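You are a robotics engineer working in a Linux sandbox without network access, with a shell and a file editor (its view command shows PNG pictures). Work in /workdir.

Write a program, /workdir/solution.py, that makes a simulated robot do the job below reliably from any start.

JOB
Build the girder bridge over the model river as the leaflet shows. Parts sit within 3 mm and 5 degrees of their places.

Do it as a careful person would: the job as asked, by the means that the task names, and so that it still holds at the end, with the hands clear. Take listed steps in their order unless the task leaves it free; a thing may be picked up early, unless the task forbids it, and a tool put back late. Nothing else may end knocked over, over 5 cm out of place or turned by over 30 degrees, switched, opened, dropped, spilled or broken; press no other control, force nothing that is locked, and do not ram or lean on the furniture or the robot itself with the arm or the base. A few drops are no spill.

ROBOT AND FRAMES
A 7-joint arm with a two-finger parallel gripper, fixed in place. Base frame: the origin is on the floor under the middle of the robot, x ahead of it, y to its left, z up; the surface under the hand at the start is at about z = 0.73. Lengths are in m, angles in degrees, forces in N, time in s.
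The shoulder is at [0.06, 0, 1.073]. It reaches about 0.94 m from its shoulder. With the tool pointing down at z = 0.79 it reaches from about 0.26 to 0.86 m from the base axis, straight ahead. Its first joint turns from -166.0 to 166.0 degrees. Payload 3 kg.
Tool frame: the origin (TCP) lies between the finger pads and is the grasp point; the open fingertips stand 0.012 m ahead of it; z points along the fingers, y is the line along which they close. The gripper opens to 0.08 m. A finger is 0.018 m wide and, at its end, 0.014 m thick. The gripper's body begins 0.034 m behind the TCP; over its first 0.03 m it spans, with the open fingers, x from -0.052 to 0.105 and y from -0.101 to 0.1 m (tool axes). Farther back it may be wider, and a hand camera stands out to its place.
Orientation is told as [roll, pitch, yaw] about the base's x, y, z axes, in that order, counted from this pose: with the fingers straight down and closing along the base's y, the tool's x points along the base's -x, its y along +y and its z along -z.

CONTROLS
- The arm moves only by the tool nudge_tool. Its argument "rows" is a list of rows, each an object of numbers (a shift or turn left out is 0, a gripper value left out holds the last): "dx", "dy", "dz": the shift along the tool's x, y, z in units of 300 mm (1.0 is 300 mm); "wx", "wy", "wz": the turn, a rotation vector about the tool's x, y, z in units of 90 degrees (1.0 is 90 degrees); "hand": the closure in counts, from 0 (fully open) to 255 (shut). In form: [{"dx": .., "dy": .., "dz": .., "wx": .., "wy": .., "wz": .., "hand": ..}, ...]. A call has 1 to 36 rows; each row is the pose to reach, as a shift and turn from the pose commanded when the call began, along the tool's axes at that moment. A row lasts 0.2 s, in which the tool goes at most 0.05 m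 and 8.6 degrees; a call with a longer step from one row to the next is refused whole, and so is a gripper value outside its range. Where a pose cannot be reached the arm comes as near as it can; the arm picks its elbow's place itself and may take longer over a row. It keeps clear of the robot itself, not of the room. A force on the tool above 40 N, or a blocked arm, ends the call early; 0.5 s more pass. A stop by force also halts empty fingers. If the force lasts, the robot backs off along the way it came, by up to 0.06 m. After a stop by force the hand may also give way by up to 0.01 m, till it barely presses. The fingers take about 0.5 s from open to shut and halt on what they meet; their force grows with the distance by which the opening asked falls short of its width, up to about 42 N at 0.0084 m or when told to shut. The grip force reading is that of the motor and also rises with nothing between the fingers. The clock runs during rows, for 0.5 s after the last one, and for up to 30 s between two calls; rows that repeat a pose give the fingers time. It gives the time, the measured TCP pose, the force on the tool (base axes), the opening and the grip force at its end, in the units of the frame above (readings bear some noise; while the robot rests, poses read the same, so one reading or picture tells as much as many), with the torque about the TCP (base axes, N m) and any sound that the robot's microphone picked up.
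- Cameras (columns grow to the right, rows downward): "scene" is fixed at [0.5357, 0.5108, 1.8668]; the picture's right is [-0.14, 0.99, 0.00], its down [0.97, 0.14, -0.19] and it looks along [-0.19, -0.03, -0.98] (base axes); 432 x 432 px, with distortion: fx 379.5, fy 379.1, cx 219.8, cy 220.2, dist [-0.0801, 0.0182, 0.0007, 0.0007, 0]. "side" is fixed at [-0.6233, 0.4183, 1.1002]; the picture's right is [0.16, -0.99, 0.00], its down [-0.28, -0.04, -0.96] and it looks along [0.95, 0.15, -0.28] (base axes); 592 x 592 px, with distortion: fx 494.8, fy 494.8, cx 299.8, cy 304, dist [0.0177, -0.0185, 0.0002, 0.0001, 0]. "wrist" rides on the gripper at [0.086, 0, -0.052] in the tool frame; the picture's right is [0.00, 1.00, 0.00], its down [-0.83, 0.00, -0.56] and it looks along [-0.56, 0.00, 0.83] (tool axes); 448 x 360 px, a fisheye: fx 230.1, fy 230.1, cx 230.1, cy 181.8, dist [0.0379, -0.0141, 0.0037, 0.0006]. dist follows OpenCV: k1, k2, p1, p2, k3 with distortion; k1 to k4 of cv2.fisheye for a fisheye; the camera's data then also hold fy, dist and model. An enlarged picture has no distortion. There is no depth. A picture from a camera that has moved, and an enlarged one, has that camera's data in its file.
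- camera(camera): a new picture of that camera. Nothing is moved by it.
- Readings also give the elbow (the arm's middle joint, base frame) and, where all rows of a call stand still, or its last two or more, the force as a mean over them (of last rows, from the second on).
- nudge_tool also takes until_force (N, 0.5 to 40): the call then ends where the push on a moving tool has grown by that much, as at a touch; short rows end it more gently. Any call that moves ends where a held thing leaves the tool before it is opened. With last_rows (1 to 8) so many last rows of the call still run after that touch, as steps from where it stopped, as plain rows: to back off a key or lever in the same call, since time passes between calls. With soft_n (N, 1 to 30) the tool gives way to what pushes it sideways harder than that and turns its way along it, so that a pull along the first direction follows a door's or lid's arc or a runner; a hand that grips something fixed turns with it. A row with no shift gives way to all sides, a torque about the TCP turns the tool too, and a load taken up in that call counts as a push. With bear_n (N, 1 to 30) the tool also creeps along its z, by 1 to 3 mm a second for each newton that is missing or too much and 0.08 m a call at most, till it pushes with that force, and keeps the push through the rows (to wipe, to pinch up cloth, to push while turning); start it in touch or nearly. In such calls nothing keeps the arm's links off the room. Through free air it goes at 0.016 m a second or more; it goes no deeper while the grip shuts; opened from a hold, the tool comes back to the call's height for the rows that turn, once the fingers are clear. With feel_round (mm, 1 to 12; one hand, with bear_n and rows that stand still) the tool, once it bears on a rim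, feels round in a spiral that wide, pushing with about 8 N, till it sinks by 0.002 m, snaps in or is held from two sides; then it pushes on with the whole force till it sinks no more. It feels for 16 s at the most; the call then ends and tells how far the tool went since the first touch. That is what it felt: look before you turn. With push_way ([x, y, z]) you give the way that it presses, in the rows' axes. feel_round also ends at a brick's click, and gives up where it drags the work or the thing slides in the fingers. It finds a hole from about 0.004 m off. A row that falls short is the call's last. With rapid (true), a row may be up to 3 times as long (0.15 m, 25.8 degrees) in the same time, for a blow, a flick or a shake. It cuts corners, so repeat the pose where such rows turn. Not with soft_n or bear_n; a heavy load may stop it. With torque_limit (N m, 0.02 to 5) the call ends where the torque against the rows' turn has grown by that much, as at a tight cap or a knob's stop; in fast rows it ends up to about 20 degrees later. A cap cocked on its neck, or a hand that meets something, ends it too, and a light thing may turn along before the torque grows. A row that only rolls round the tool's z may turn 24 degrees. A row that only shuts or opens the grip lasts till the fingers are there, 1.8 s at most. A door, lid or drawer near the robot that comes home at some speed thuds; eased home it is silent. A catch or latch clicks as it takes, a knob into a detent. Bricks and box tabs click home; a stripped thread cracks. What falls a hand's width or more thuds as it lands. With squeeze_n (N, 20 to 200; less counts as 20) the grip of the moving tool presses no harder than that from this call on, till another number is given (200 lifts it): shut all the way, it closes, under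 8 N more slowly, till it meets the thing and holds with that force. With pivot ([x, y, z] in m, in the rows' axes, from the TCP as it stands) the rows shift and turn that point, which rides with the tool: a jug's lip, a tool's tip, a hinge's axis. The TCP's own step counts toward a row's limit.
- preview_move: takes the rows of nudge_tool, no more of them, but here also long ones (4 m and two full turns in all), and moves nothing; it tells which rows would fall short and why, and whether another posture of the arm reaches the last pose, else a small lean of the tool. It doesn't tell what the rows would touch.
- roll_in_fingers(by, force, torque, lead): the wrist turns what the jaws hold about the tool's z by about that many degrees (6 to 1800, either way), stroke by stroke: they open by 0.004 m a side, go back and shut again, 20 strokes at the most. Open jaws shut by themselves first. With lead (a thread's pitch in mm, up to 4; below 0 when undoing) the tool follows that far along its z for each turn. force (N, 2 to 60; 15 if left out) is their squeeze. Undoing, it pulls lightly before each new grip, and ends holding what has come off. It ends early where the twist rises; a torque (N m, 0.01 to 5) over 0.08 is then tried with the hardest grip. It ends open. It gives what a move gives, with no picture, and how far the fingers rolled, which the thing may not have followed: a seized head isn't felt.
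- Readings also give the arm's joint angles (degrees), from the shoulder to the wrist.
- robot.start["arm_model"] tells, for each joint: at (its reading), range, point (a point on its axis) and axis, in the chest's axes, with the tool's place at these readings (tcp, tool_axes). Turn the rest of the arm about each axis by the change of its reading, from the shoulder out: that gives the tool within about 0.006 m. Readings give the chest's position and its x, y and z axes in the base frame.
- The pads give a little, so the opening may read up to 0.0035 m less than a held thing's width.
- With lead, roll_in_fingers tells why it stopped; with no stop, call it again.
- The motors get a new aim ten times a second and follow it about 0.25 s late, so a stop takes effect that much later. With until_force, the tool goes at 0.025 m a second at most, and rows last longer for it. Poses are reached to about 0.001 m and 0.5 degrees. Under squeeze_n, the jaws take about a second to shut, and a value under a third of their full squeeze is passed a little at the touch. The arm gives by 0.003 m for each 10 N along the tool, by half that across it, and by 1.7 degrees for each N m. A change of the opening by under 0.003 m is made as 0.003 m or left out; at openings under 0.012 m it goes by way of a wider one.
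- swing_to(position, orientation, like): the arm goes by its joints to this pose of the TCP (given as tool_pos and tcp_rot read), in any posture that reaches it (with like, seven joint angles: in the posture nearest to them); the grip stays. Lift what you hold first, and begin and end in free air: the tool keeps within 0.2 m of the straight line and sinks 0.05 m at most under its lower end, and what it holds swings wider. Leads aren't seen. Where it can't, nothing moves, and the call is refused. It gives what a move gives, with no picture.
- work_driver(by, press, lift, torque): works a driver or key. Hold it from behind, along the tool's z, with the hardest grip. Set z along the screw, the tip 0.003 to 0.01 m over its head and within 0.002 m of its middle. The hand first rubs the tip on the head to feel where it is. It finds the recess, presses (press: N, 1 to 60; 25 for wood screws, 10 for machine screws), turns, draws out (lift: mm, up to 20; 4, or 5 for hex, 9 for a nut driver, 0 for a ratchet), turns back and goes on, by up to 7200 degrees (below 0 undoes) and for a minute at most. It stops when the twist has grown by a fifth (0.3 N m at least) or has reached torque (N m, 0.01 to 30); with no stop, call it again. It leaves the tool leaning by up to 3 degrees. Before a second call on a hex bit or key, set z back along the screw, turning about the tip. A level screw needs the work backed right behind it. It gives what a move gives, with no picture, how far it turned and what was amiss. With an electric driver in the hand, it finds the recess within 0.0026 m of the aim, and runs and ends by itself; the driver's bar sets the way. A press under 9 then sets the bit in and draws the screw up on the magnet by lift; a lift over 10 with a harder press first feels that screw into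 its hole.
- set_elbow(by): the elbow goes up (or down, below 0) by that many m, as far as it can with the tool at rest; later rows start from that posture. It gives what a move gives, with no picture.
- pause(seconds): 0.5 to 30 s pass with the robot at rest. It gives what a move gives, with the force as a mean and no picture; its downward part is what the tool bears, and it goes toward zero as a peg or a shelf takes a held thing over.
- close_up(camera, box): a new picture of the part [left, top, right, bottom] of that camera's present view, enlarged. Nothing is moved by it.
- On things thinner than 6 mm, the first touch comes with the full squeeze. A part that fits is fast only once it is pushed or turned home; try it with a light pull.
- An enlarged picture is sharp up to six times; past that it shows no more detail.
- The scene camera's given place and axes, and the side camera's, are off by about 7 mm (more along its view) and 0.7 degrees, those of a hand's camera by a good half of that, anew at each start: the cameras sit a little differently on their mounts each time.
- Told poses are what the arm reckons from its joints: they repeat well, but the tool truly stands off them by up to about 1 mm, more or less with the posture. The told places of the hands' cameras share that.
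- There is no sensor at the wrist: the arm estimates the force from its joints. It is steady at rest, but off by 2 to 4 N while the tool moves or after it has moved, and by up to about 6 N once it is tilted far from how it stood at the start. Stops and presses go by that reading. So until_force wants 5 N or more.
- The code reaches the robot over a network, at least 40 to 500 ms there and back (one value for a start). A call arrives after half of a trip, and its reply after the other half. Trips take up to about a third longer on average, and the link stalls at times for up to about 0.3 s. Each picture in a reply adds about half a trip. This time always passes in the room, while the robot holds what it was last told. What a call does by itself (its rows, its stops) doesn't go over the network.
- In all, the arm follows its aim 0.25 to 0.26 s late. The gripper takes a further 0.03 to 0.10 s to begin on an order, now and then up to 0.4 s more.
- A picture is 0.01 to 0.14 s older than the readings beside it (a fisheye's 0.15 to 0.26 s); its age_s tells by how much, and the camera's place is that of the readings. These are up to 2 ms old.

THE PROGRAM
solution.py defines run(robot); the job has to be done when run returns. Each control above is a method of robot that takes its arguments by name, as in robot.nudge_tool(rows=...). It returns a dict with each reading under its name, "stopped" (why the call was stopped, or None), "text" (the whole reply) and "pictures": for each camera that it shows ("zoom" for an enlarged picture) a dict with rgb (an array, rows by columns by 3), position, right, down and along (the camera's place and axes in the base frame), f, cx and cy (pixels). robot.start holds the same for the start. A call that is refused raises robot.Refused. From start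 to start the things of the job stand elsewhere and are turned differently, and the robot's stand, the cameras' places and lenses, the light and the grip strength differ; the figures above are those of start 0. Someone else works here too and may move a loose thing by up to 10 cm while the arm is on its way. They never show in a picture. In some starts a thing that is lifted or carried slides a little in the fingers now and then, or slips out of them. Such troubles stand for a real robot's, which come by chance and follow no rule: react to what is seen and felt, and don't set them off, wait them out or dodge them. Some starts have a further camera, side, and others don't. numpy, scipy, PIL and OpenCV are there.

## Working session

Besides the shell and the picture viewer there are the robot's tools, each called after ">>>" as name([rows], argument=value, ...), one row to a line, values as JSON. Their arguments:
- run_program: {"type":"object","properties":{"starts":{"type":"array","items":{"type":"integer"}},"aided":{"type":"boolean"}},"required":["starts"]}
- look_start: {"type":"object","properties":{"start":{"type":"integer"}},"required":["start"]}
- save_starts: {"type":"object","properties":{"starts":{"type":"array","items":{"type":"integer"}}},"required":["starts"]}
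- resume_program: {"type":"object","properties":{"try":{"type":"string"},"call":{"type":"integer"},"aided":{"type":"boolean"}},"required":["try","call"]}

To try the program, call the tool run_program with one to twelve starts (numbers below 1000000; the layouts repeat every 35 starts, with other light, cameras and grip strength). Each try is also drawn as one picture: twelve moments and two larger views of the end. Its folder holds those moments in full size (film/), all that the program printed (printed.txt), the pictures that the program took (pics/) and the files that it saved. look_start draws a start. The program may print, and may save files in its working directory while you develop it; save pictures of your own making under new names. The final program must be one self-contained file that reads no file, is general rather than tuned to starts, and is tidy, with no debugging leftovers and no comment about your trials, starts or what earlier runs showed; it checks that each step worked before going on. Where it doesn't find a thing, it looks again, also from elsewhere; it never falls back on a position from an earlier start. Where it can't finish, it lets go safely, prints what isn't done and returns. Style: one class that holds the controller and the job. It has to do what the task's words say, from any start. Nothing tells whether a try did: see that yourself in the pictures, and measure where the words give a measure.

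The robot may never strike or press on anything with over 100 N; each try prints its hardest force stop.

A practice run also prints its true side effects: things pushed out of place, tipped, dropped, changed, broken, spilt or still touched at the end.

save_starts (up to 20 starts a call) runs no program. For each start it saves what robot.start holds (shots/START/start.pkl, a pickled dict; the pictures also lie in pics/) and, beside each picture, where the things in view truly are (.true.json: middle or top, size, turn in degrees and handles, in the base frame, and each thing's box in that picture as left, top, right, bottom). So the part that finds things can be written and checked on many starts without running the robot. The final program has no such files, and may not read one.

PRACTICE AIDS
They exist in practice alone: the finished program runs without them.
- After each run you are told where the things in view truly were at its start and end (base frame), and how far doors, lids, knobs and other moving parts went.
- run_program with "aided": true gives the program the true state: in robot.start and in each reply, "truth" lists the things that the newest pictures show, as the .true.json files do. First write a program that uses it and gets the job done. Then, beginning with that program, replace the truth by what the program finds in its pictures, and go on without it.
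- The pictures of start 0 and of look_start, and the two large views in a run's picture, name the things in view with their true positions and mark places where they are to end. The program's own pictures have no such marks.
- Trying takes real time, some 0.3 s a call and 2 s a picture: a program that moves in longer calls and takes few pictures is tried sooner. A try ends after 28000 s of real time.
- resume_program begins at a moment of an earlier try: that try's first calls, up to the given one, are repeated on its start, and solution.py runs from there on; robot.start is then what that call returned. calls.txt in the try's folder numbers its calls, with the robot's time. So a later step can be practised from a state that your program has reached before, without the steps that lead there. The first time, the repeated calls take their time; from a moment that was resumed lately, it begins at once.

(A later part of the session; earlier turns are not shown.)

```bash
cd /workdir && ls && wc -l src/*.py && cat src/a_head.py src/b_shapes.py
```

```text
__pycache__
dev
pics
runs
shots
solution.py
src
src_v1
start0
tmp
   80 src/a_head.py
  149 src/b_shapes.py
  278 src/c_vision.py
  158 src/d_plan.py
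  664 src/e_main.py
 1329 total
"""Builds the girder bridge: piers, caps, girders, cross beams, track and railings.

Every thing is known by its shape. The wrist camera finds it by fitting the shape's
edges to pictures; the same shapes keep the hand clear of what stands around.
Lengths are in mm and angles in degrees, except where the robot is spoken to.
"""
from functools import cache
from itertools import product
from types import SimpleNamespace as Record

import cv2
import numpy as np
from scipy.spatial.transform import Rotation

TABLE = 730.0
SHOULDER = np.array([60.0, 0.0, 1073.0])
X, Y, Z = np.eye(3)


# ---------------------------------------------------------------- poses

def frame(place=(0, 0, 0), axes=np.eye(3)):
    pose = np.eye(4)
    pose[:3, :3], pose[:3, 3] = axes, place
    return pose


def shift(x=0.0, y=0.0, z=0.0):
    return frame((x, y, z))


def turn(axis, degrees=1.0):
    vector = np.multiply(axis, degrees, dtype=float)
    return frame(axes=Rotation.from_rotvec(vector, degrees=True).as_matrix())


def inv(pose):
    return np.linalg.inv(pose)


def apply(pose, points):
    return points @ pose[:3, :3].T + pose[:3, 3]


def step_of(pose):
    """The shift and the rotation vector that make up a pose."""
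    return np.r_[pose[:3, 3], Rotation.from_matrix(pose[:3, :3]).as_rotvec(degrees=True)]


def pose_of(step):
    return frame(step[:3]) @ turn(step[3:])


def gap(first, second):
    """The distance and the angle between two poses."""
    step = step_of(inv(first) @ second)
    return np.linalg.norm(step[:3]), np.linalg.norm(step[3:])


def heading(vector):
    return np.degrees(np.arctan2(vector[1], vector[0]))


def levelled(pose):
    """The level pose on the table with the same place and heading."""
    return shift(*pose[:2, 3], TABLE) @ turn(Z, heading(pose[:, 0]))


def wrap(degrees):
    return (degrees + 180) % 360 - 180


def unit(vectors):
    return vectors / (np.linalg.norm(vectors, axis=-1, keepdims=True) + 1e-12)


def without(items, unwanted):
    return [item for item in items if item is not unwanted]


# ---------------------------------------------------------------- shapes

def block(x, y, z, chamfer=0.0, skin=True):
    """A box. A single number spans both sides; the chamfer is on top, or below if negative."""
    spans = [(-s, s) if np.isscalar(s) else s for s in (x, y, z)]
    low, high = np.array(spans, float).T
    return Record(low=low, high=high, chamfer=chamfer, skin=skin)


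def mirrored(*blocks):
    """The blocks with their mirror images in x and y."""
    found = {}
    for b, sx, sy in product(blocks, (1, -1), (1, -1)):
        ends = np.sort([b.low * (sx, sy, 1), b.high * (sx, sy, 1)], axis=0)
        found[tuple(ends.flat)] = block(*ends.T, b.chamfer, b.skin)
    return list(found.values())


def planes_of(b):
    """Rows (n, d) such that n.p <= d inside the block."""
    up, end = (1, b.high[2]) if b.chamfer >= 0 else (-1, -b.low[2])
    rows = [np.r_[s * axis, max(s * axis @ b.low, s * axis @ b.high)]
            for axis, s in product((X, Y, Z), (1, -1))]
    rows += [(row + (0, 0, up, end - abs(b.chamfer))) / 2 ** 0.5 for row in rows[:4]]
    return np.array(rows)


def edges_of(b):
    cut = abs(b.chamfer)
    levels = [(b.low[2], 0), (b.high[2], 0)]
    if b.chamfer > 0:
        levels[1:] = [(b.high[2] - cut, 0), (b.high[2], cut)]
    elif b.chamfer < 0:
        levels[:1] = [(b.low[2], cut), (b.low[2] + cut, 0)]
    rings = []
    for z, inset in levels:
        (x0, y0), (x1, y1) = b.low[:2] + inset, b.high[:2] - inset
        rings.append(np.array([(x0, y0, z), (x1, y0, z), (x1, y1, z), (x0, y1, z)]))
    edges = [pair for ring in rings for pair in zip(ring, np.roll(ring, 1, axis=0))]
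    return edges + [pair for lower, upper in zip(rings, rings[1:]) for pair in zip(lower, upper)]


def inside(planes, points):
    return (points @ planes[..., :3].transpose(0, 2, 1) <= planes[:, None, :, 3]).all(2).any(0)


def make_solid(blocks):
    """A union of blocks, as far as it hides other things or stands in the way."""
    lows, highs = np.array([b.low for b in blocks]), np.array([b.high for b in blocks])
    low, high = lows.min(0), highs.max(0)
    return Record(lows=lows, highs=highs, low=low, high=high, middle=(low + high) / 2,
                  vertices=np.array([list(product(*zip(b.low, b.high))) for b in blocks]),
                  planes=np.array([planes_of(b) for b in blocks]))


def edge_points(blocks, planes, spacing, holes):
    """Points on the creases of a union of blocks and on the rims of its holes, with their directions."""
    points, ways = [], []
    for start, end in (edge for b in blocks for edge in edges_of(b)):
        length = np.linalg.norm(end - start)
        count = int(np.ceil(length / spacing)) + (length < 6) if length > 3 else 0
        points += [start + (end - start) * (k + 0.5) / count for k in range(count)]
        ways += [(end - start) / length] * count
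    points, first = np.unique(np.round(points, 3), axis=0, return_index=True)
    ways = np.array(ways)[first]
    across = unit(np.cross(ways, (0.3, 0.5, 0.7)))
    filled = sum(inside(planes, points + 0.2 * (np.cos(a) * across + np.sin(a) * np.cross(ways, across)))
                 for a in np.arange(24) * np.pi / 12)
    crease = (abs(filled - 12) > 1) & (filled < 23)
    points, ways = list(points[crease]), list(ways[crease])
    for (x, z, radius), side, angle in product(holes, (1, -1), np.arange(12) * np.pi / 6):
        points.append((side * x + radius * np.cos(angle), radius * np.sin(angle), z))
        ways.append((-np.sin(angle), np.cos(angle), 0))
    return np.array(points), np.array(ways)


def skin_points(blocks, planes, spacing):
    """Points on the bare faces of the blocks that carry the thing's colour, with their normals."""
    points, normals = [], []
    for b, axis, side in product([b for b in blocks if b.skin], range(3), (0, 1)):
        counts = np.ceil((b.high - b.low) / spacing).astype(int)
        for share in product(*[[side] if k == axis else (np.arange(n) + 0.5) / n for k, n in enumerate(counts)]):
            points.append(b.low + (b.high - b.low) * share)
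            normals.append(np.eye(3)[axis] * (2 * side - 1))
    points, normals = np.array(points), np.array(normals)
    bare = ~inside(planes, points + 0.2 * normals)
    return points[bare], normals[bare]


def make_shape(name, blocks, tint, spacing=3.0, holes=()):
    """A solid that can also be recognised: by its edges and by its tint."""
    shape = make_solid(blocks)
    shape.name, shape.tint = name, tint
    shape.points, shape.ways = edge_points(blocks, shape.planes, spacing, holes)
    shape.skin, shape.normals = skin_points(blocks, shape.planes, 4 * spacing)
    return shape


def assembly(things):
    """One shape for the edges of several (shape, pose) pairs that stand square to each other."""
    whole = Record(name='bridge', middle=np.zeros(3), low=np.full(3, -200), high=np.full(3, 200))
    whole.points = np.vstack([apply(pose, shape.points) for shape, pose in things])
    whole.ways = np.vstack([shape.ways @ pose[:3, :3].T for shape, pose in things])
    whole.planes = np.vstack([shape.planes * (1, 1, 1, -1) @ inv(pose) * (1, 1, 1, -1) for shape, pose in things])
    return whole


# A tint holds the ranges of log(red / green), log(blue / green) and log(green), less those of wood.
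GREEN = (-1.0, -0.25), (-1.5, 0.0), (-1.5, 1.5)
RED = (0.4, 2.0), (-0.2, 0.4), (-2.0, 0.5)
BLUE = (-0.6, -0.26), (0.36, 0.9), (-1.8, 0.2)
GREY = (-0.28, -0.11), (0.18, 0.45), (-0.6, 2.0)
CREAM = (-0.2, -0.09), (0.0, 0.2), (-0.4, 2.0)
WOOD = (-0.08, 0.15), (-0.25, 0.12), (-1.0, 1.0)
DARK = (-0.1, 0.3), (-0.1, 0.35), (-3.0, -0.6)

# Each part lies along its x, is gripped across its y and has its lowest point at z = 0.
BASE = make_shape('base', mirrored(
    block((60, 145), 65, (0, 15)), block(60, 65, (0, 15), skin=False),
    block((63.5, 68.5), 45.5, (15, 24), 1.8, False), block((101.5, 106.5), 45.5, (15, 24), 1.8, False),
    block((63.5, 106.5), (40.5, 45.5), (15, 24), 1.8, False)), GREEN, 6)
PIER = make_shape('pier', mirrored(
    block(40, 16, (0, 46)), block((10.2, 15.8), 2.8, (46, 55), skin=False)), GREY)
CAP = make_shape('cap', mirrored(
    block(45, 19, (0, 10)), block((22.5, 26.5), 14, (10, 17), 1.3), block((33.5, 37.5), 14, (10, 17), 1.3)),
    CREAM, holes=[(13, 10, 3.4)])
GIRDER = make_shape('girder', mirrored(
    block(115, 3, (6, 30)), block((104.5, 114), 3, (0, 6), -2), block(25.5, 3, (30, 38), 1.4),
    block((38.5, 89.5), 3, (30, 38), 1.4), block((102.5, 115), 3, (30, 38), 1.4)), RED)
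BEAM = make_shape('cross beam', mirrored(
    block(26.5, 6, (0, 5)), block(36, 6, (5, 14)), block((33.5, 36), 6, (0, 5)),
    block((29.5, 36), 6, (14, 20), 1.3), block((36, 52), 6, (0, 20))), BLUE, holes=[(45, 20, 2.8)])
TRACK = make_shape('track', mirrored(
    block(115, 29, (5, 9), skin=False), block((102.5, 111.5), 22, (0, 5), -2, False),
    block(115, (16, 18), (12, 17.5), skin=False),
    *[block((x - 4.5, x + 4.5), 27, (9, 12)) for x in range(0, 109, 18)]), DARK, 6)
RAILING = make_shape('railing', mirrored(
    block((94, 98), 2, (0, 10)), block(102, 3, (10, 16)), block(102, 2.6, (34, 38)), block(22, 2.6, (16, 34)),
    block((22, 98), 1.2, (24, 26.4)), *[block((x - 2, x + 2), 2, (16, 34)) for x in (48, 74, 100)]), GREY)
BOARD = make_shape('board', [
    block(125, 155, (0, 8)), block(121, (149, 155), (8, 26)),
    *[block((x - 10, x + 10), (66, 82), (8, 19)) for x in (-96, 96)],
    *[block((x - 5, x + 5), (y - 3, y + 3), (8, 22)) for x in (-85, 85) for y in (109.5, 122.5)]], WOOD, 8)
LEAFLET = make_shape('leaflet', [block(210, (0, 297), (-2, 0))], GREY, 12)
LEAFLET_LEAN = shift(z=8) @ turn(X, 60)
WALL = make_solid([block(2000, (0, 500), (0, 2000))])
TABLE_TOP = make_solid([block(2000, 2000, (-500, 0))])
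```

```bash
cd /workdir && cat src/c_vision.py
```

```text
# ---------------------------------------------------------------- seeing

OPPONENT = np.array([[0.33, 0.34, 0.33], [1.2, -1.2, 0], [0.5, 0.5, -1.0]], np.float32)


def camera_of(picture):
    axes = Rotation.from_matrix(np.array([picture[k] for k in ('right', 'down', 'along')]).T).as_matrix()
    return frame(np.multiply(picture['position'], 1000), axes)


def make_view(picture, mount=np.eye(4)):
    """A pinhole picture with its camera (corrected by 'mount'), its colour slopes and its tints."""
    told = camera_of(picture)
    rgb = picture['rgb'].astype(np.float32)
    fine, soft = (cv2.GaussianBlur(rgb, (0, 0), sigma) for sigma in (0.7, 2.0))
    red, green, blue = np.log(fine + 8).transpose(2, 0, 1)
    tints = np.dstack([red - green, blue - green, green])
    wood = tints[(red - green > 0.05) & (red - green < 0.5) & (blue - green < -0.22)]
    tints -= np.median(wood, axis=0) if len(wood) > 2000 else (0.18, -0.36, 4.8)
    return Record(told=told, camera=told @ mount, f=picture['f'], centre=np.array([picture['cx'], picture['cy']]),
                  size=len(rgb), light=soft + 14, tints=tints, hand=[], maps={},
                  du=cv2.Sobel(fine, -1, 1, 0) / 8, dv=cv2.Sobel(fine, -1, 0, 1) / 8)


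def project(view, points):
    """Pixels and depths of points given in the base frame."""
    local = (points - view.camera[:3, 3]) @ view.camera[:3, :3]
    depth = np.maximum(local[..., 2], 1.0)
    return local[..., :2] / depth[..., None] * view.f + view.centre, depth


def sample(image, pixels):
    grid = pixels.reshape(len(pixels), -1, 2).astype(np.float32)
    values = cv2.remap(image, grid, None, cv2.INTER_LINEAR, borderMode=cv2.BORDER_CONSTANT)
    return values.reshape(pixels.shape[:-1] + image.shape[2:])


def hidden(points, eye, things):
    """Which points lie behind one of the things, (shape, pose) pairs, as seen from the eye."""
    covered = np.zeros(len(points), bool)
    for shape, pose in things:
        local, source = apply(inv(pose), points), apply(inv(pose), eye)
        rays = unit(local - source)
        to_middle = shape.middle - source
        aside = np.linalg.norm(np.cross(rays, to_middle), axis=1)
        near = np.flatnonzero(~covered & (aside < np.linalg.norm(shape.high - shape.middle)))
        normals, bounds = shape.planes[..., :3].reshape(-1, 3), shape.planes[..., 3].ravel() - 0.08
        rate = normals @ (source - local[near]).T + 1e-9
        reach = ((bounds[:, None] - normals @ local[near].T) / rate).reshape(len(shape.planes), 10, -1)
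        entering = rate.reshape(reach.shape) < 0
        enter, leave = np.where(entering, reach, 0).max(1), np.where(entering, 1, reach).min(1)
        covered[near] = (enter < leave).any(0)
    return covered


def in_sight(view, points, things):
    pixels, depth = project(view, points)
    seen = (depth > 20) & (pixels > 3).all(1) & (pixels < view.size - 4).all(1)
    seen[seen] = ~hidden(points[seen], view.camera[:3, 3], things + view.hand)
    return seen


def likeness(tints, tint):
    """1 where the colour lies in the tint's range, fading to 0 outside it."""
    low, high = np.array(tint, np.float32).T
    outside = np.maximum(np.maximum(low - tints, tints - high), 0)
    return np.exp(-(outside ** 2).sum(-1) / 0.05 ** 2)


def evidence(contrast):
    return contrast ** 2 / (contrast ** 2 + 0.05 ** 2)


def find_edges(view, pixels, normals, spread):
    """Looks along the normals for edges; gives the likely offset to one, and the belief in it."""
    pitch = 0.5 if spread < 3 else 1.0
    count = int((2.5 * spread + 1) / pitch) + 1
    offsets = np.arange(-count, count + 1) * pitch
    lines = pixels[:, None] + offsets[:, None] * normals[:, None]
    du, dv, light = (sample(image, lines) for image in (view.du, view.dv, view.light))
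    nu, nv = normals.T[..., None, None].astype(np.float32)
    across, along = du * nu + dv * nv, dv * nu - du * nv
    height = np.linalg.norm(across @ OPPONENT.T, axis=2)
    before, here, after = height[:, :-2], height[:, 1:-1], height[:, 2:]
    peak = (here > before) & (here >= after)
    place = offsets[1:-1] + peak * pitch * 0.5 * (before - after) / np.minimum(before + after - 2 * here, -1e-6)
    contrast = [np.linalg.norm(slope / (light + 1) @ OPPONENT.T, axis=2)[:, 1:-1] for slope in (across, along)]
    weight = peak * evidence(np.maximum(contrast[0] - contrast[1], 0)) * np.exp(-0.5 * (place / spread) ** 2)
    total = weight.sum(1)
    return (weight ** 2 * place).sum(1) / ((weight ** 2).sum(1) + 1e-9), np.minimum(total, weight.max(1))


def visible_edges(view, shape, pose, others):
    points, ways = apply(pose, shape.points), shape.ways @ pose[:3, :3].T
    sideways = np.linalg.norm(np.cross(ways, unit(points - view.camera[:3, 3])), axis=1) > 0.2
    return np.flatnonzero(sideways & in_sight(view, points, [(shape, pose), *others]))


def edge_equations(view, points, ways, about, spread):
    """Pixel offsets of edge points, their weights, and how they change with a step of the
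    thing (along the axes of the pose 'about') and with a step of the camera."""
    pixels, depth = project(view, points)
    normals = unit((project(view, points + 0.1 * ways)[0] - pixels) @ [[0, 1], [-1, 0]])
    width = np.clip(spread * view.f / np.median(depth), 1.0, 14.0)
    offsets, belief = find_edges(view, pixels, normals, width)
    lean = -((pixels - view.centre) * normals).sum(1, keepdims=True)
    slope = np.hstack([view.f * normals, lean]) / depth[:, None] @ view.camera[:3, :3].T
    rates = []
    for pose in (about, view.camera):
        twist = np.radians(np.cross(points - pose[:3, 3], slope))
        rates.append(np.hstack([slope @ pose[:3, :3], twist @ pose[:3, :3]]))
    return offsets, belief, width, np.hstack([rates[0], -rates[1]])


def fit(shape, pose, views, doubt, spread=3.0, axes=None, others=(), mount_doubt=None):
    """Moves a shape until its edges lie on those of the pictures.

    'pose' is where it is expected and 'doubt' by how much that may be off (three shifts and
    three turns along 'axes', the base's if left out). 'spread' is how far to look for the
    edges. With 'mount_doubt', the camera's place on the hand is corrected in the same fit.
    The result's match tells how well the edges show; its merit does so with the few edges
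    across a long shape counting as much as the many along it.
    """
    about = frame(apply(pose, shape.middle)) if axes is None else axes
    mount = inv(views[0].told) @ views[0].camera
    stiffness = np.r_[doubt, mount_doubt if mount_doubt else [1e-6] * 6] ** -2.0
    state = np.zeros(12)
    spreads = np.r_[np.geomspace(spread, 0.3, max(2, int(2.5 * np.log2(spread / 0.3)))), 0.3, 0.3]
    for turn_number, spread in enumerate(spreads):
        moved = about @ pose_of(state[:6])
        now = moved @ inv(about) @ pose
        if turn_number in (0, len(spreads) // 2):
            chosen = [visible_edges(view, shape, now, others) for view in views]
        matrix, vector, beliefs = np.diag(stiffness), -stiffness * state, [np.zeros(0)]
        for view, index in zip(views, chosen):
            if mount_doubt:
                view.camera = view.told @ mount @ pose_of(state[6:])
            if len(index):
                offsets, belief, width, rates = edge_equations(
                    view, apply(now, shape.points[index]), shape.ways[index] @ now[:3, :3].T,
                    frame(moved[:3, 3], about[:3, :3]), spread)
                weights = belief * min(1, 80 / len(index)) / (0.25 + 0.15 * width ** 2)
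                matrix += rates.T * weights @ rates
                vector += rates.T @ (weights * offsets)
                beliefs.append(belief)
        state += np.linalg.solve(matrix, vector)
    beliefs, kinds = np.concatenate(beliefs), abs(shape.ways[np.concatenate(chosen)]).argmax(1)
    merit = np.mean((np.bincount(kinds, beliefs, 3) + 0.8) / (np.bincount(kinds, minlength=3) + 2))
    return Record(shape=shape, pose=about @ pose_of(state[:6]) @ inv(about) @ pose, count=len(beliefs),
                  match=beliefs.sum() / (len(beliefs) + 1), merit=merit, mount=mount @ pose_of(state[6:]))


def best_fit(shape, starts, views, doubt, axes=None, others=()):
    """The best of the fits from several starts, of which the first is the expected pose."""
    return max((fit(shape, start, views, doubt, 2, axes, others) for start in starts),
               key=lambda result: result.merit - 0.003 * sum(gap(result.pose, starts[0])))


def top_and_ring(shape, pose):
    """Points on the coloured faces that look up, and points in a ring just around them."""
    top = shape.skin[shape.normals @ pose[2, :3] > 0.4]
    up = (abs(pose[2, :3]) / (shape.high - shape.low)).argmax()
    shares = np.array([s for s in product(np.linspace(-1, 1, 5), repeat=3) if s[up] == 0 and max(np.abs(s)) == 1])
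    ring = shape.middle + shares * (shape.high - shape.middle + 6)
    ring[:, up] = top[:, up].mean() if len(top) else 0
    return apply(pose, top), apply(pose, ring)


def colour_match(view, shape, pose, others=()):
    """How well the shape's tint shows on it and not around it."""
    means = []
    for points in top_and_ring(shape, pose):
        points = points[in_sight(view, points, [(shape, pose), *others])]
        means.append(likeness(sample(view.tints, project(view, points)[0]), shape.tint).mean() if len(points) else 0)
    return means[0] - 0.6 * means[1]


def resting(shape, roll, pitch, height):
    """The pose of a shape that is rolled and pitched, with its lowest point at a height over the origin."""
    tipped = turn(Y, pitch) @ turn(X, roll)
    return shift(*-apply(tipped, shape.middle)[:2], height - apply(tipped, shape.vertices)[..., 2].min()) @ tipped


def plan_maps(view, grid, level):
    """The picture laid out on a level grid: edge evidence in eight directions, and the tints."""
    key = (level, grid.shape, *grid[0, 0], *grid[1, 1])
    if key not in view.maps:
        fine = cv2.resize(grid, None, fx=2, fy=2)
        pixels = project(view, np.dstack([fine, np.full(fine.shape[:2], level)]))[0].astype(np.float32)
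        du, dv = (sample(slope / view.light @ OPPONENT.T, pixels) for slope in (view.du, view.dv))
        uu, uv, vv = ((a * b).sum(2) for a, b in ((du, du), (du, dv), (dv, dv)))
        east, north = (np.gradient(pixels, axis=k) for k in (1, 0))
        edges = []
        for angle in np.arange(8, dtype=np.float32) * np.pi / 8:
            u, v = unit(np.cos(angle) * east + np.sin(angle) * north).transpose(2, 0, 1)
            along = u * u * uu + 2 * u * v * uv + v * v * vv
            contrast = np.maximum(np.sqrt(abs(uu + vv - along)) - np.sqrt(abs(along)), 0)
            edges.append(cv2.GaussianBlur(cv2.dilate(evidence(contrast), None), (0, 0), 1.0)[::2, ::2])
        view.maps[key] = (255 * np.array(edges)).astype(np.uint8), sample(view.tints, pixels[::2, ::2]).astype(np.float16)
    return view.maps[key]


def sweep(views, shape, rest, centre, reach, cell, count):
    """Tries a resting shape at every place and heading around a centre; gives the likeliest, with their votes."""
    points, ways = apply(rest, shape.points), shape.ways @ rest[:3, :3].T
    seen = ~hidden(points, np.array([0, 0, TABLE + 500]), [(shape, rest)]) & (abs(ways[:, 2]) < 0.6)
    choose = np.random.default_rng(0).permutation
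    index = choose(np.flatnonzero(seen))[:80]
    top, ring = top_and_ring(shape, rest)
    top = choose(top)[:24]
    points, angles = np.vstack([points[index], top, ring]), heading(ways[index].T)
    weights = np.r_[[1 / len(index)] * len(index), [0.8 / max(len(top), 1)] * len(top), [-0.4 / len(ring)] * len(ring)]
    levels = np.round(points[:, 2] / (4 * cell)) * 4 * cell
    radius = np.linalg.norm(points[:, :2], axis=1).max()
    margin, size = 50 * int(np.ceil(radius / cell / 50 + 0.02)), 2 * int(reach / cell) + 1
    line = (np.arange(size + 2 * margin) - size // 2 - margin) * float(cell)
    grid = np.stack(np.meshgrid(centre[0] + line, centre[1] + line), axis=2)
    layers = {}
    for level in set(levels):
        edges, tints = zip(*[plan_maps(view, grid, level) for view in views])
        colours = [likeness(tint.astype(np.float32), shape.tint) for tint in tints]
        layers[level] = [*np.mean(edges, axis=0, dtype=np.float32) / 255, np.mean(colours, axis=0)]
    best, best_yaw = np.zeros((2, size, size), np.float32)
    for yaw in np.arange(0, 180 if abs(rest[2, 2]) > 0.999 and not shape.middle[1] else 360, 115 * cell / radius):
        cells = np.round(apply(turn(Z, yaw), points)[:, :2] / cell).astype(int) + margin
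        kinds = np.r_[np.round((angles + yaw) / 22.5).astype(int) % 8, [8] * (len(top) + len(ring))]
        total = np.zeros((size, size), np.float32)
        for (i, j), level, kind, weight in zip(cells, levels, kinds, weights):
            cv2.scaleAdd(layers[level][kind][j:j + size, i:i + size], weight, total, total)
        best_yaw[total > best] = yaw
        np.maximum(best, total, out=best)
    found = []
    for _ in range(count):
        j, i = np.unravel_index(best.argmax(), best.shape)
        found.append((best[j, i], shift(*grid[j + margin, i + margin]) @ turn(Z, best_yaw[j, i]) @ rest))
        cv2.circle(best, (int(i), int(j)), 6, 0, -1)
    return found


def recognise(views, shape, pose, doubt, spread, others=()):
    """A fit of the shape near a pose, with a score for its edges and its colour."""
    result = max((fit(shape, pose, views, doubt, k * spread, others=others) for k in (0.6, 1.6)),
                 key=lambda option: option.merit)
    result.colour = np.mean([colour_match(view, shape, result.pose, others) for view in views])
    result.score = result.match * result.colour
    return result


def detect(views, shape, rests, centre, reach, cell=2.5, count=4, doubt=(10, 10, 6, 8, 8, 10), others=()):
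    """Fits of the shape in pictures, the best first."""
    guesses = [guess for rest in rests for guess in sweep(views, shape, rest, centre, reach, cell, count)]
    poses = []
    for vote, pose in sorted(guesses, key=lambda guess: -guess[0]):
        rivals = sum(np.linalg.norm(apply(pose, shape.middle) - apply(other, shape.middle)) < 25 for other in poses)
        if vote > 0.6 and rivals < 4 and len(poses) < 4 * count:
            poses.append(pose)
    return sorted((recognise(views, shape, pose, doubt, cell, others) for pose in poses), key=lambda r: -r.score)


def find_wall(view, board, side):
    """Where a wall meets the table beside a board (side: +1 or -1 along its x), or None."""
    best, wall = 0.6, None
    distances, along = np.arange(130, 600, 2.0), np.arange(-250, 151, 20.0)
    points = np.stack(np.broadcast_arrays(along[None] * -side, distances[:, None], 0.0), axis=2).reshape(-1, 3)
    for angle in range(-20, 21):
        axes = board @ turn(Z, angle - 90 * side)
        spots = apply(axes, points)
        seen = in_sight(view, spots, []).reshape(len(distances), -1)
        tints = sample(view.tints, project(view, spots)[0][None])[0]
        grey = ((tints[:, 0] < -0.06) & (tints[:, 1] > 0.12)).reshape(seen.shape) & seen
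        for k in range(5, len(distances) - 40):
            beyond = grey[k:k + 40].sum() / (seen[k:k + 40].sum() + 30)
            step = (grey[k:k + 4].sum() - grey[k - 4:k].sum()) / (seen[k:k + 4].sum() + 5)
            if beyond > 0.8 and step > best:
                best, wall = step, axes @ shift(0, distances[k] - 1, 0)
    return wall
```

```bash
cd /workdir && cat src/d_plan.py
```

```text
# ---------------------------------------------------------------- the hand and its room

TOOL_DOWN = np.diag([-1.0, 1.0, -1.0])
CAMERA = np.array([86.0, 0.0, -52.0])
FINGERTIP, PAD_HALF = 12.0, 9.0


@cache
def make_hand(opening, with_camera=True):
    """The hand in the tool's frame, with the clearance that each of its blocks should keep."""
    inner = opening / 2
    fingers = mirrored(block(PAD_HALF, (inner, inner + 14), (-6.5, FINGERTIP)),
                       block(10.5, (inner + 1, inner + 20), (-15, -6.5)),
                       block(10.5, (inner + 3, inner + 27), (-34, -15)))
    body = [block(21, 101, (-100, -34)), block((-54, -21), 30, (-86, -48))]
    if with_camera:
        body += [block((76, 113), 13, (-88, -52)), block((21, 80), 13, (-105, -70)),
                 block(50, 100, (-150, -100)), block(62, 62, (-270, -150))]
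    hand = make_solid(fingers + body)
    hand.margins = np.array([0.7] * 2 + [2.0] * 4 + [7.0] * len(body))
    return hand


def boxes_of(things):
    """Centres, axes and half sizes of the blocks of (solid, pose) pairs."""
    return (np.vstack([apply(pose, (solid.lows + solid.highs) / 2) for solid, pose in things]),
            np.array([pose[:3, :3] for solid, pose in things for _ in solid.lows]),
            np.vstack([(solid.highs - solid.lows) / 2 for solid, _ in things]))


def clearance(boxes, obstacles, enough=40.0):
    """For each box, its distance from the nearest obstacle (at least); negative where they overlap."""
    offsets = np.einsum('bki,abk->abi', obstacles[1], boxes[0][:, None] - obstacles[0])
    rough = np.linalg.norm(np.maximum(abs(offsets) - obstacles[2], 0), axis=2)
    a, b = np.nonzero(rough - np.linalg.norm(boxes[2], axis=1)[:, None] < enough)
    axes = np.einsum('nki,nkj->nij', obstacles[1][b], boxes[1][a])
    own = np.broadcast_to(np.eye(3), axes.shape)
    other = axes.transpose(0, 2, 1)
    crossed = np.cross(own[:, :, None], other[:, None]).reshape(-1, 9, 3)
    ways = np.concatenate([own, other, unit(crossed + 1e-6)], axis=1)
    apart = (abs(ways @ offsets[a, b, :, None]) - abs(ways) @ obstacles[2][b, :, None]
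             - abs(ways @ axes) @ boxes[2][a, :, None]).max((1, 2), initial=-np.inf)
    nearest = np.full(len(boxes[0]), enough)
    np.minimum.at(nearest, a, apart)
    return nearest


def room(hand, tools, obstacles):
    """How much more than its margins the hand keeps from the obstacles at these poses."""
    spare = clearance(boxes_of([(hand, tool) for tool in tools]), obstacles)
    return (spare.reshape(len(tools), -1) - hand.margins).min()


def overlap(first, second):
    return -clearance(boxes_of([first]), boxes_of([second])).min()


def twist_of(tools):
    """The wrist's twist against the arm, for one tool pose or many."""
    axes = (tools[..., :3, :3] @ TOOL_DOWN).T
    yaw = heading((axes[0, 0] + axes[1, 1], axes[0, 1] - axes[1, 0]))
    return wrap(heading((tools[..., :3, 3] - SHOULDER).T) - yaw + 45).T - 45


def posture(tool):
    """Splits a tool pose into its place, the wrist's twist and the tool's lean."""
    upright = tool_at(np.r_[tool[:3, 3], twist_of(tool), 0, 0, 0])
    return np.r_[tool[:3, 3], twist_of(tool), TOOL_DOWN @ step_of(inv(upright) @ tool)[3:]]


def tool_at(values):
    """The inverse of posture()."""
    yaw = heading(values[:3] - SHOULDER) - values[3]
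    return frame(values[:3]) @ turn(Z, yaw) @ turn(values[4:]) @ frame(axes=TOOL_DOWN)


def strain(tools):
    """A cost for nearing the limits of the arm; infinite beyond them."""
    way = tools[..., :3, 2]
    flange = tools[..., :3, 3] - 210 * way - SHOULDER
    stretch = np.linalg.norm(flange - 88 * unit(np.cross(way, np.cross(Z, flange))), axis=-1)
    radius = np.linalg.norm(flange[..., :2], axis=-1)
    twist = abs(twist_of(tools) + 45)
    cost = np.maximum([(stretch - 685) / 12, (280 - radius) / 40, (twist - 110) / 25], 0).sum(0)
    return np.where((stretch > 710) | (radius < 170) | (twist > 150) | (way[..., 2] > -0.45), np.inf, cost)


def blend(start, end, most_shift=45.0, most_turn=8.0, late=0):
    """Poses from one tool pose to another. The wrist turns the way its joint allows, late (1) or early (-1)."""
    first, last = posture(start), posture(end)
    count = 1
    while True:
        poses = [tool_at(first + (last - first) * np.repeat([share, share - late * share * (1 - share)], (3, 4)))
                 for share in np.linspace(0, 1, count + 1)]
        excess = np.max([np.divide(gap(a, b), (most_shift, most_turn)) for a, b in zip(poses, poses[1:])])
        if excess <= 1:
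            return poses[1:]
        count = max(count + 1, int(count * excess))


def rows_of(start, poses):
    """The poses as rows for the arm, with turns that run on past a half turn."""
    rows, last = [], np.zeros(3)
    for pose in poses:
        place, vector = np.split(step_of(inv(start) @ pose), 2)
        last = min(vector, vector - 360 * unit(vector), key=lambda option: np.linalg.norm(option - last))
        rows.append(dict(zip(('dx', 'dy', 'dz', 'wx', 'wy', 'wz'), np.r_[place / 300, last / 90].tolist())))
    return rows


def raised(tool, height):
    """The tool pose that much higher, with the pads staying in their planes."""
    way = Z - tool[2, 1] * tool[:3, 1]
    return frame(way * height / way[2]) @ tool


def roll_of(pose):
    """How far a part is rolled about its length from standing upright."""
    return heading(pose[2, [2, 1]])


def grasps(shape, roll):
    """Ways to grip a part that is rolled by this much: their costs, widths and tool poses in its frame.

    At a multiple of 90 degrees the pads lie on its faces; otherwise they pinch two of its edges.
    """
    closing, up = turn(X, roll)[1:3, :3]
    leans = [(pitch, cant, turn(Y, pitch) @ turn(X, cant))
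             for pitch in (0, 10, -10, 20, -20, *range(30, 61, 5), *range(-60, -29, 5))
             for cant in ((0,) if roll % 90 else (0, 5, -5, 10, -10))]
    half, options = shape.high[0], []

    def section(x, reach):
        points = shape.vertices[(shape.lows[:, 0] < x + reach) & (shape.highs[:, 0] > x - reach)].reshape(-1, 3)
        return points @ closing, points @ up

    for way, offset in product((1, -1), [x for x in range(-98, 99, 14) if abs(x) <= half - PAD_HALF]):
        along = np.cross(way * closing, -up)
        axes = frame(axes=np.array([along, way * closing, -up]).T)
        spans, heights = section(offset * along[0], PAD_HALF)
        low, high = spans.min(), spans.max()
        sides = heights[spans < low + 0.6], heights[spans > high - 0.6]
        if roll % 90:
            top, depth = min(side.max() for side in sides), 9
        else:
            top, depth = np.concatenate(sides).max(), min(np.ptp(np.concatenate(sides)) - 1.5, 20)
        if shape is TRACK and roll == 0:
            depth = 6.4
        uneven = np.ptp(section(offset * along[0], 17)[0]) > high - low + 1
        for (pitch, cant, lean), short in product(leans, np.arange(0, min(depth - 2.9, 8), 2.5)):
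            drop = FINGERTIP * lean[2, 2] + PAD_HALF * abs(lean[2, 0])
            place = offset * along + closing * (low + high) / 2 + up * (top - depth + short + drop)
            cost = (abs(offset) / 35 + max(pitch, -1.4 * pitch) / (2 * min(depth, 15)) + 6 * short / depth
                    + abs(cant) / 4 + 4 * (uneven and abs(pitch) > 15))
            # The camera has to see the held part well, and of a plain railing also its end.
            cost += max(35 + offset - half, 0) / 8 + 4 * (shape is RAILING and roll == 0 and offset + pitch / 2 < 28)
            options.append((cost, round(high - low, 1), frame(place) @ axes @ lean))
    return [np.array(column) for column in zip(*[option for option in options if option[1] < 72])]
```

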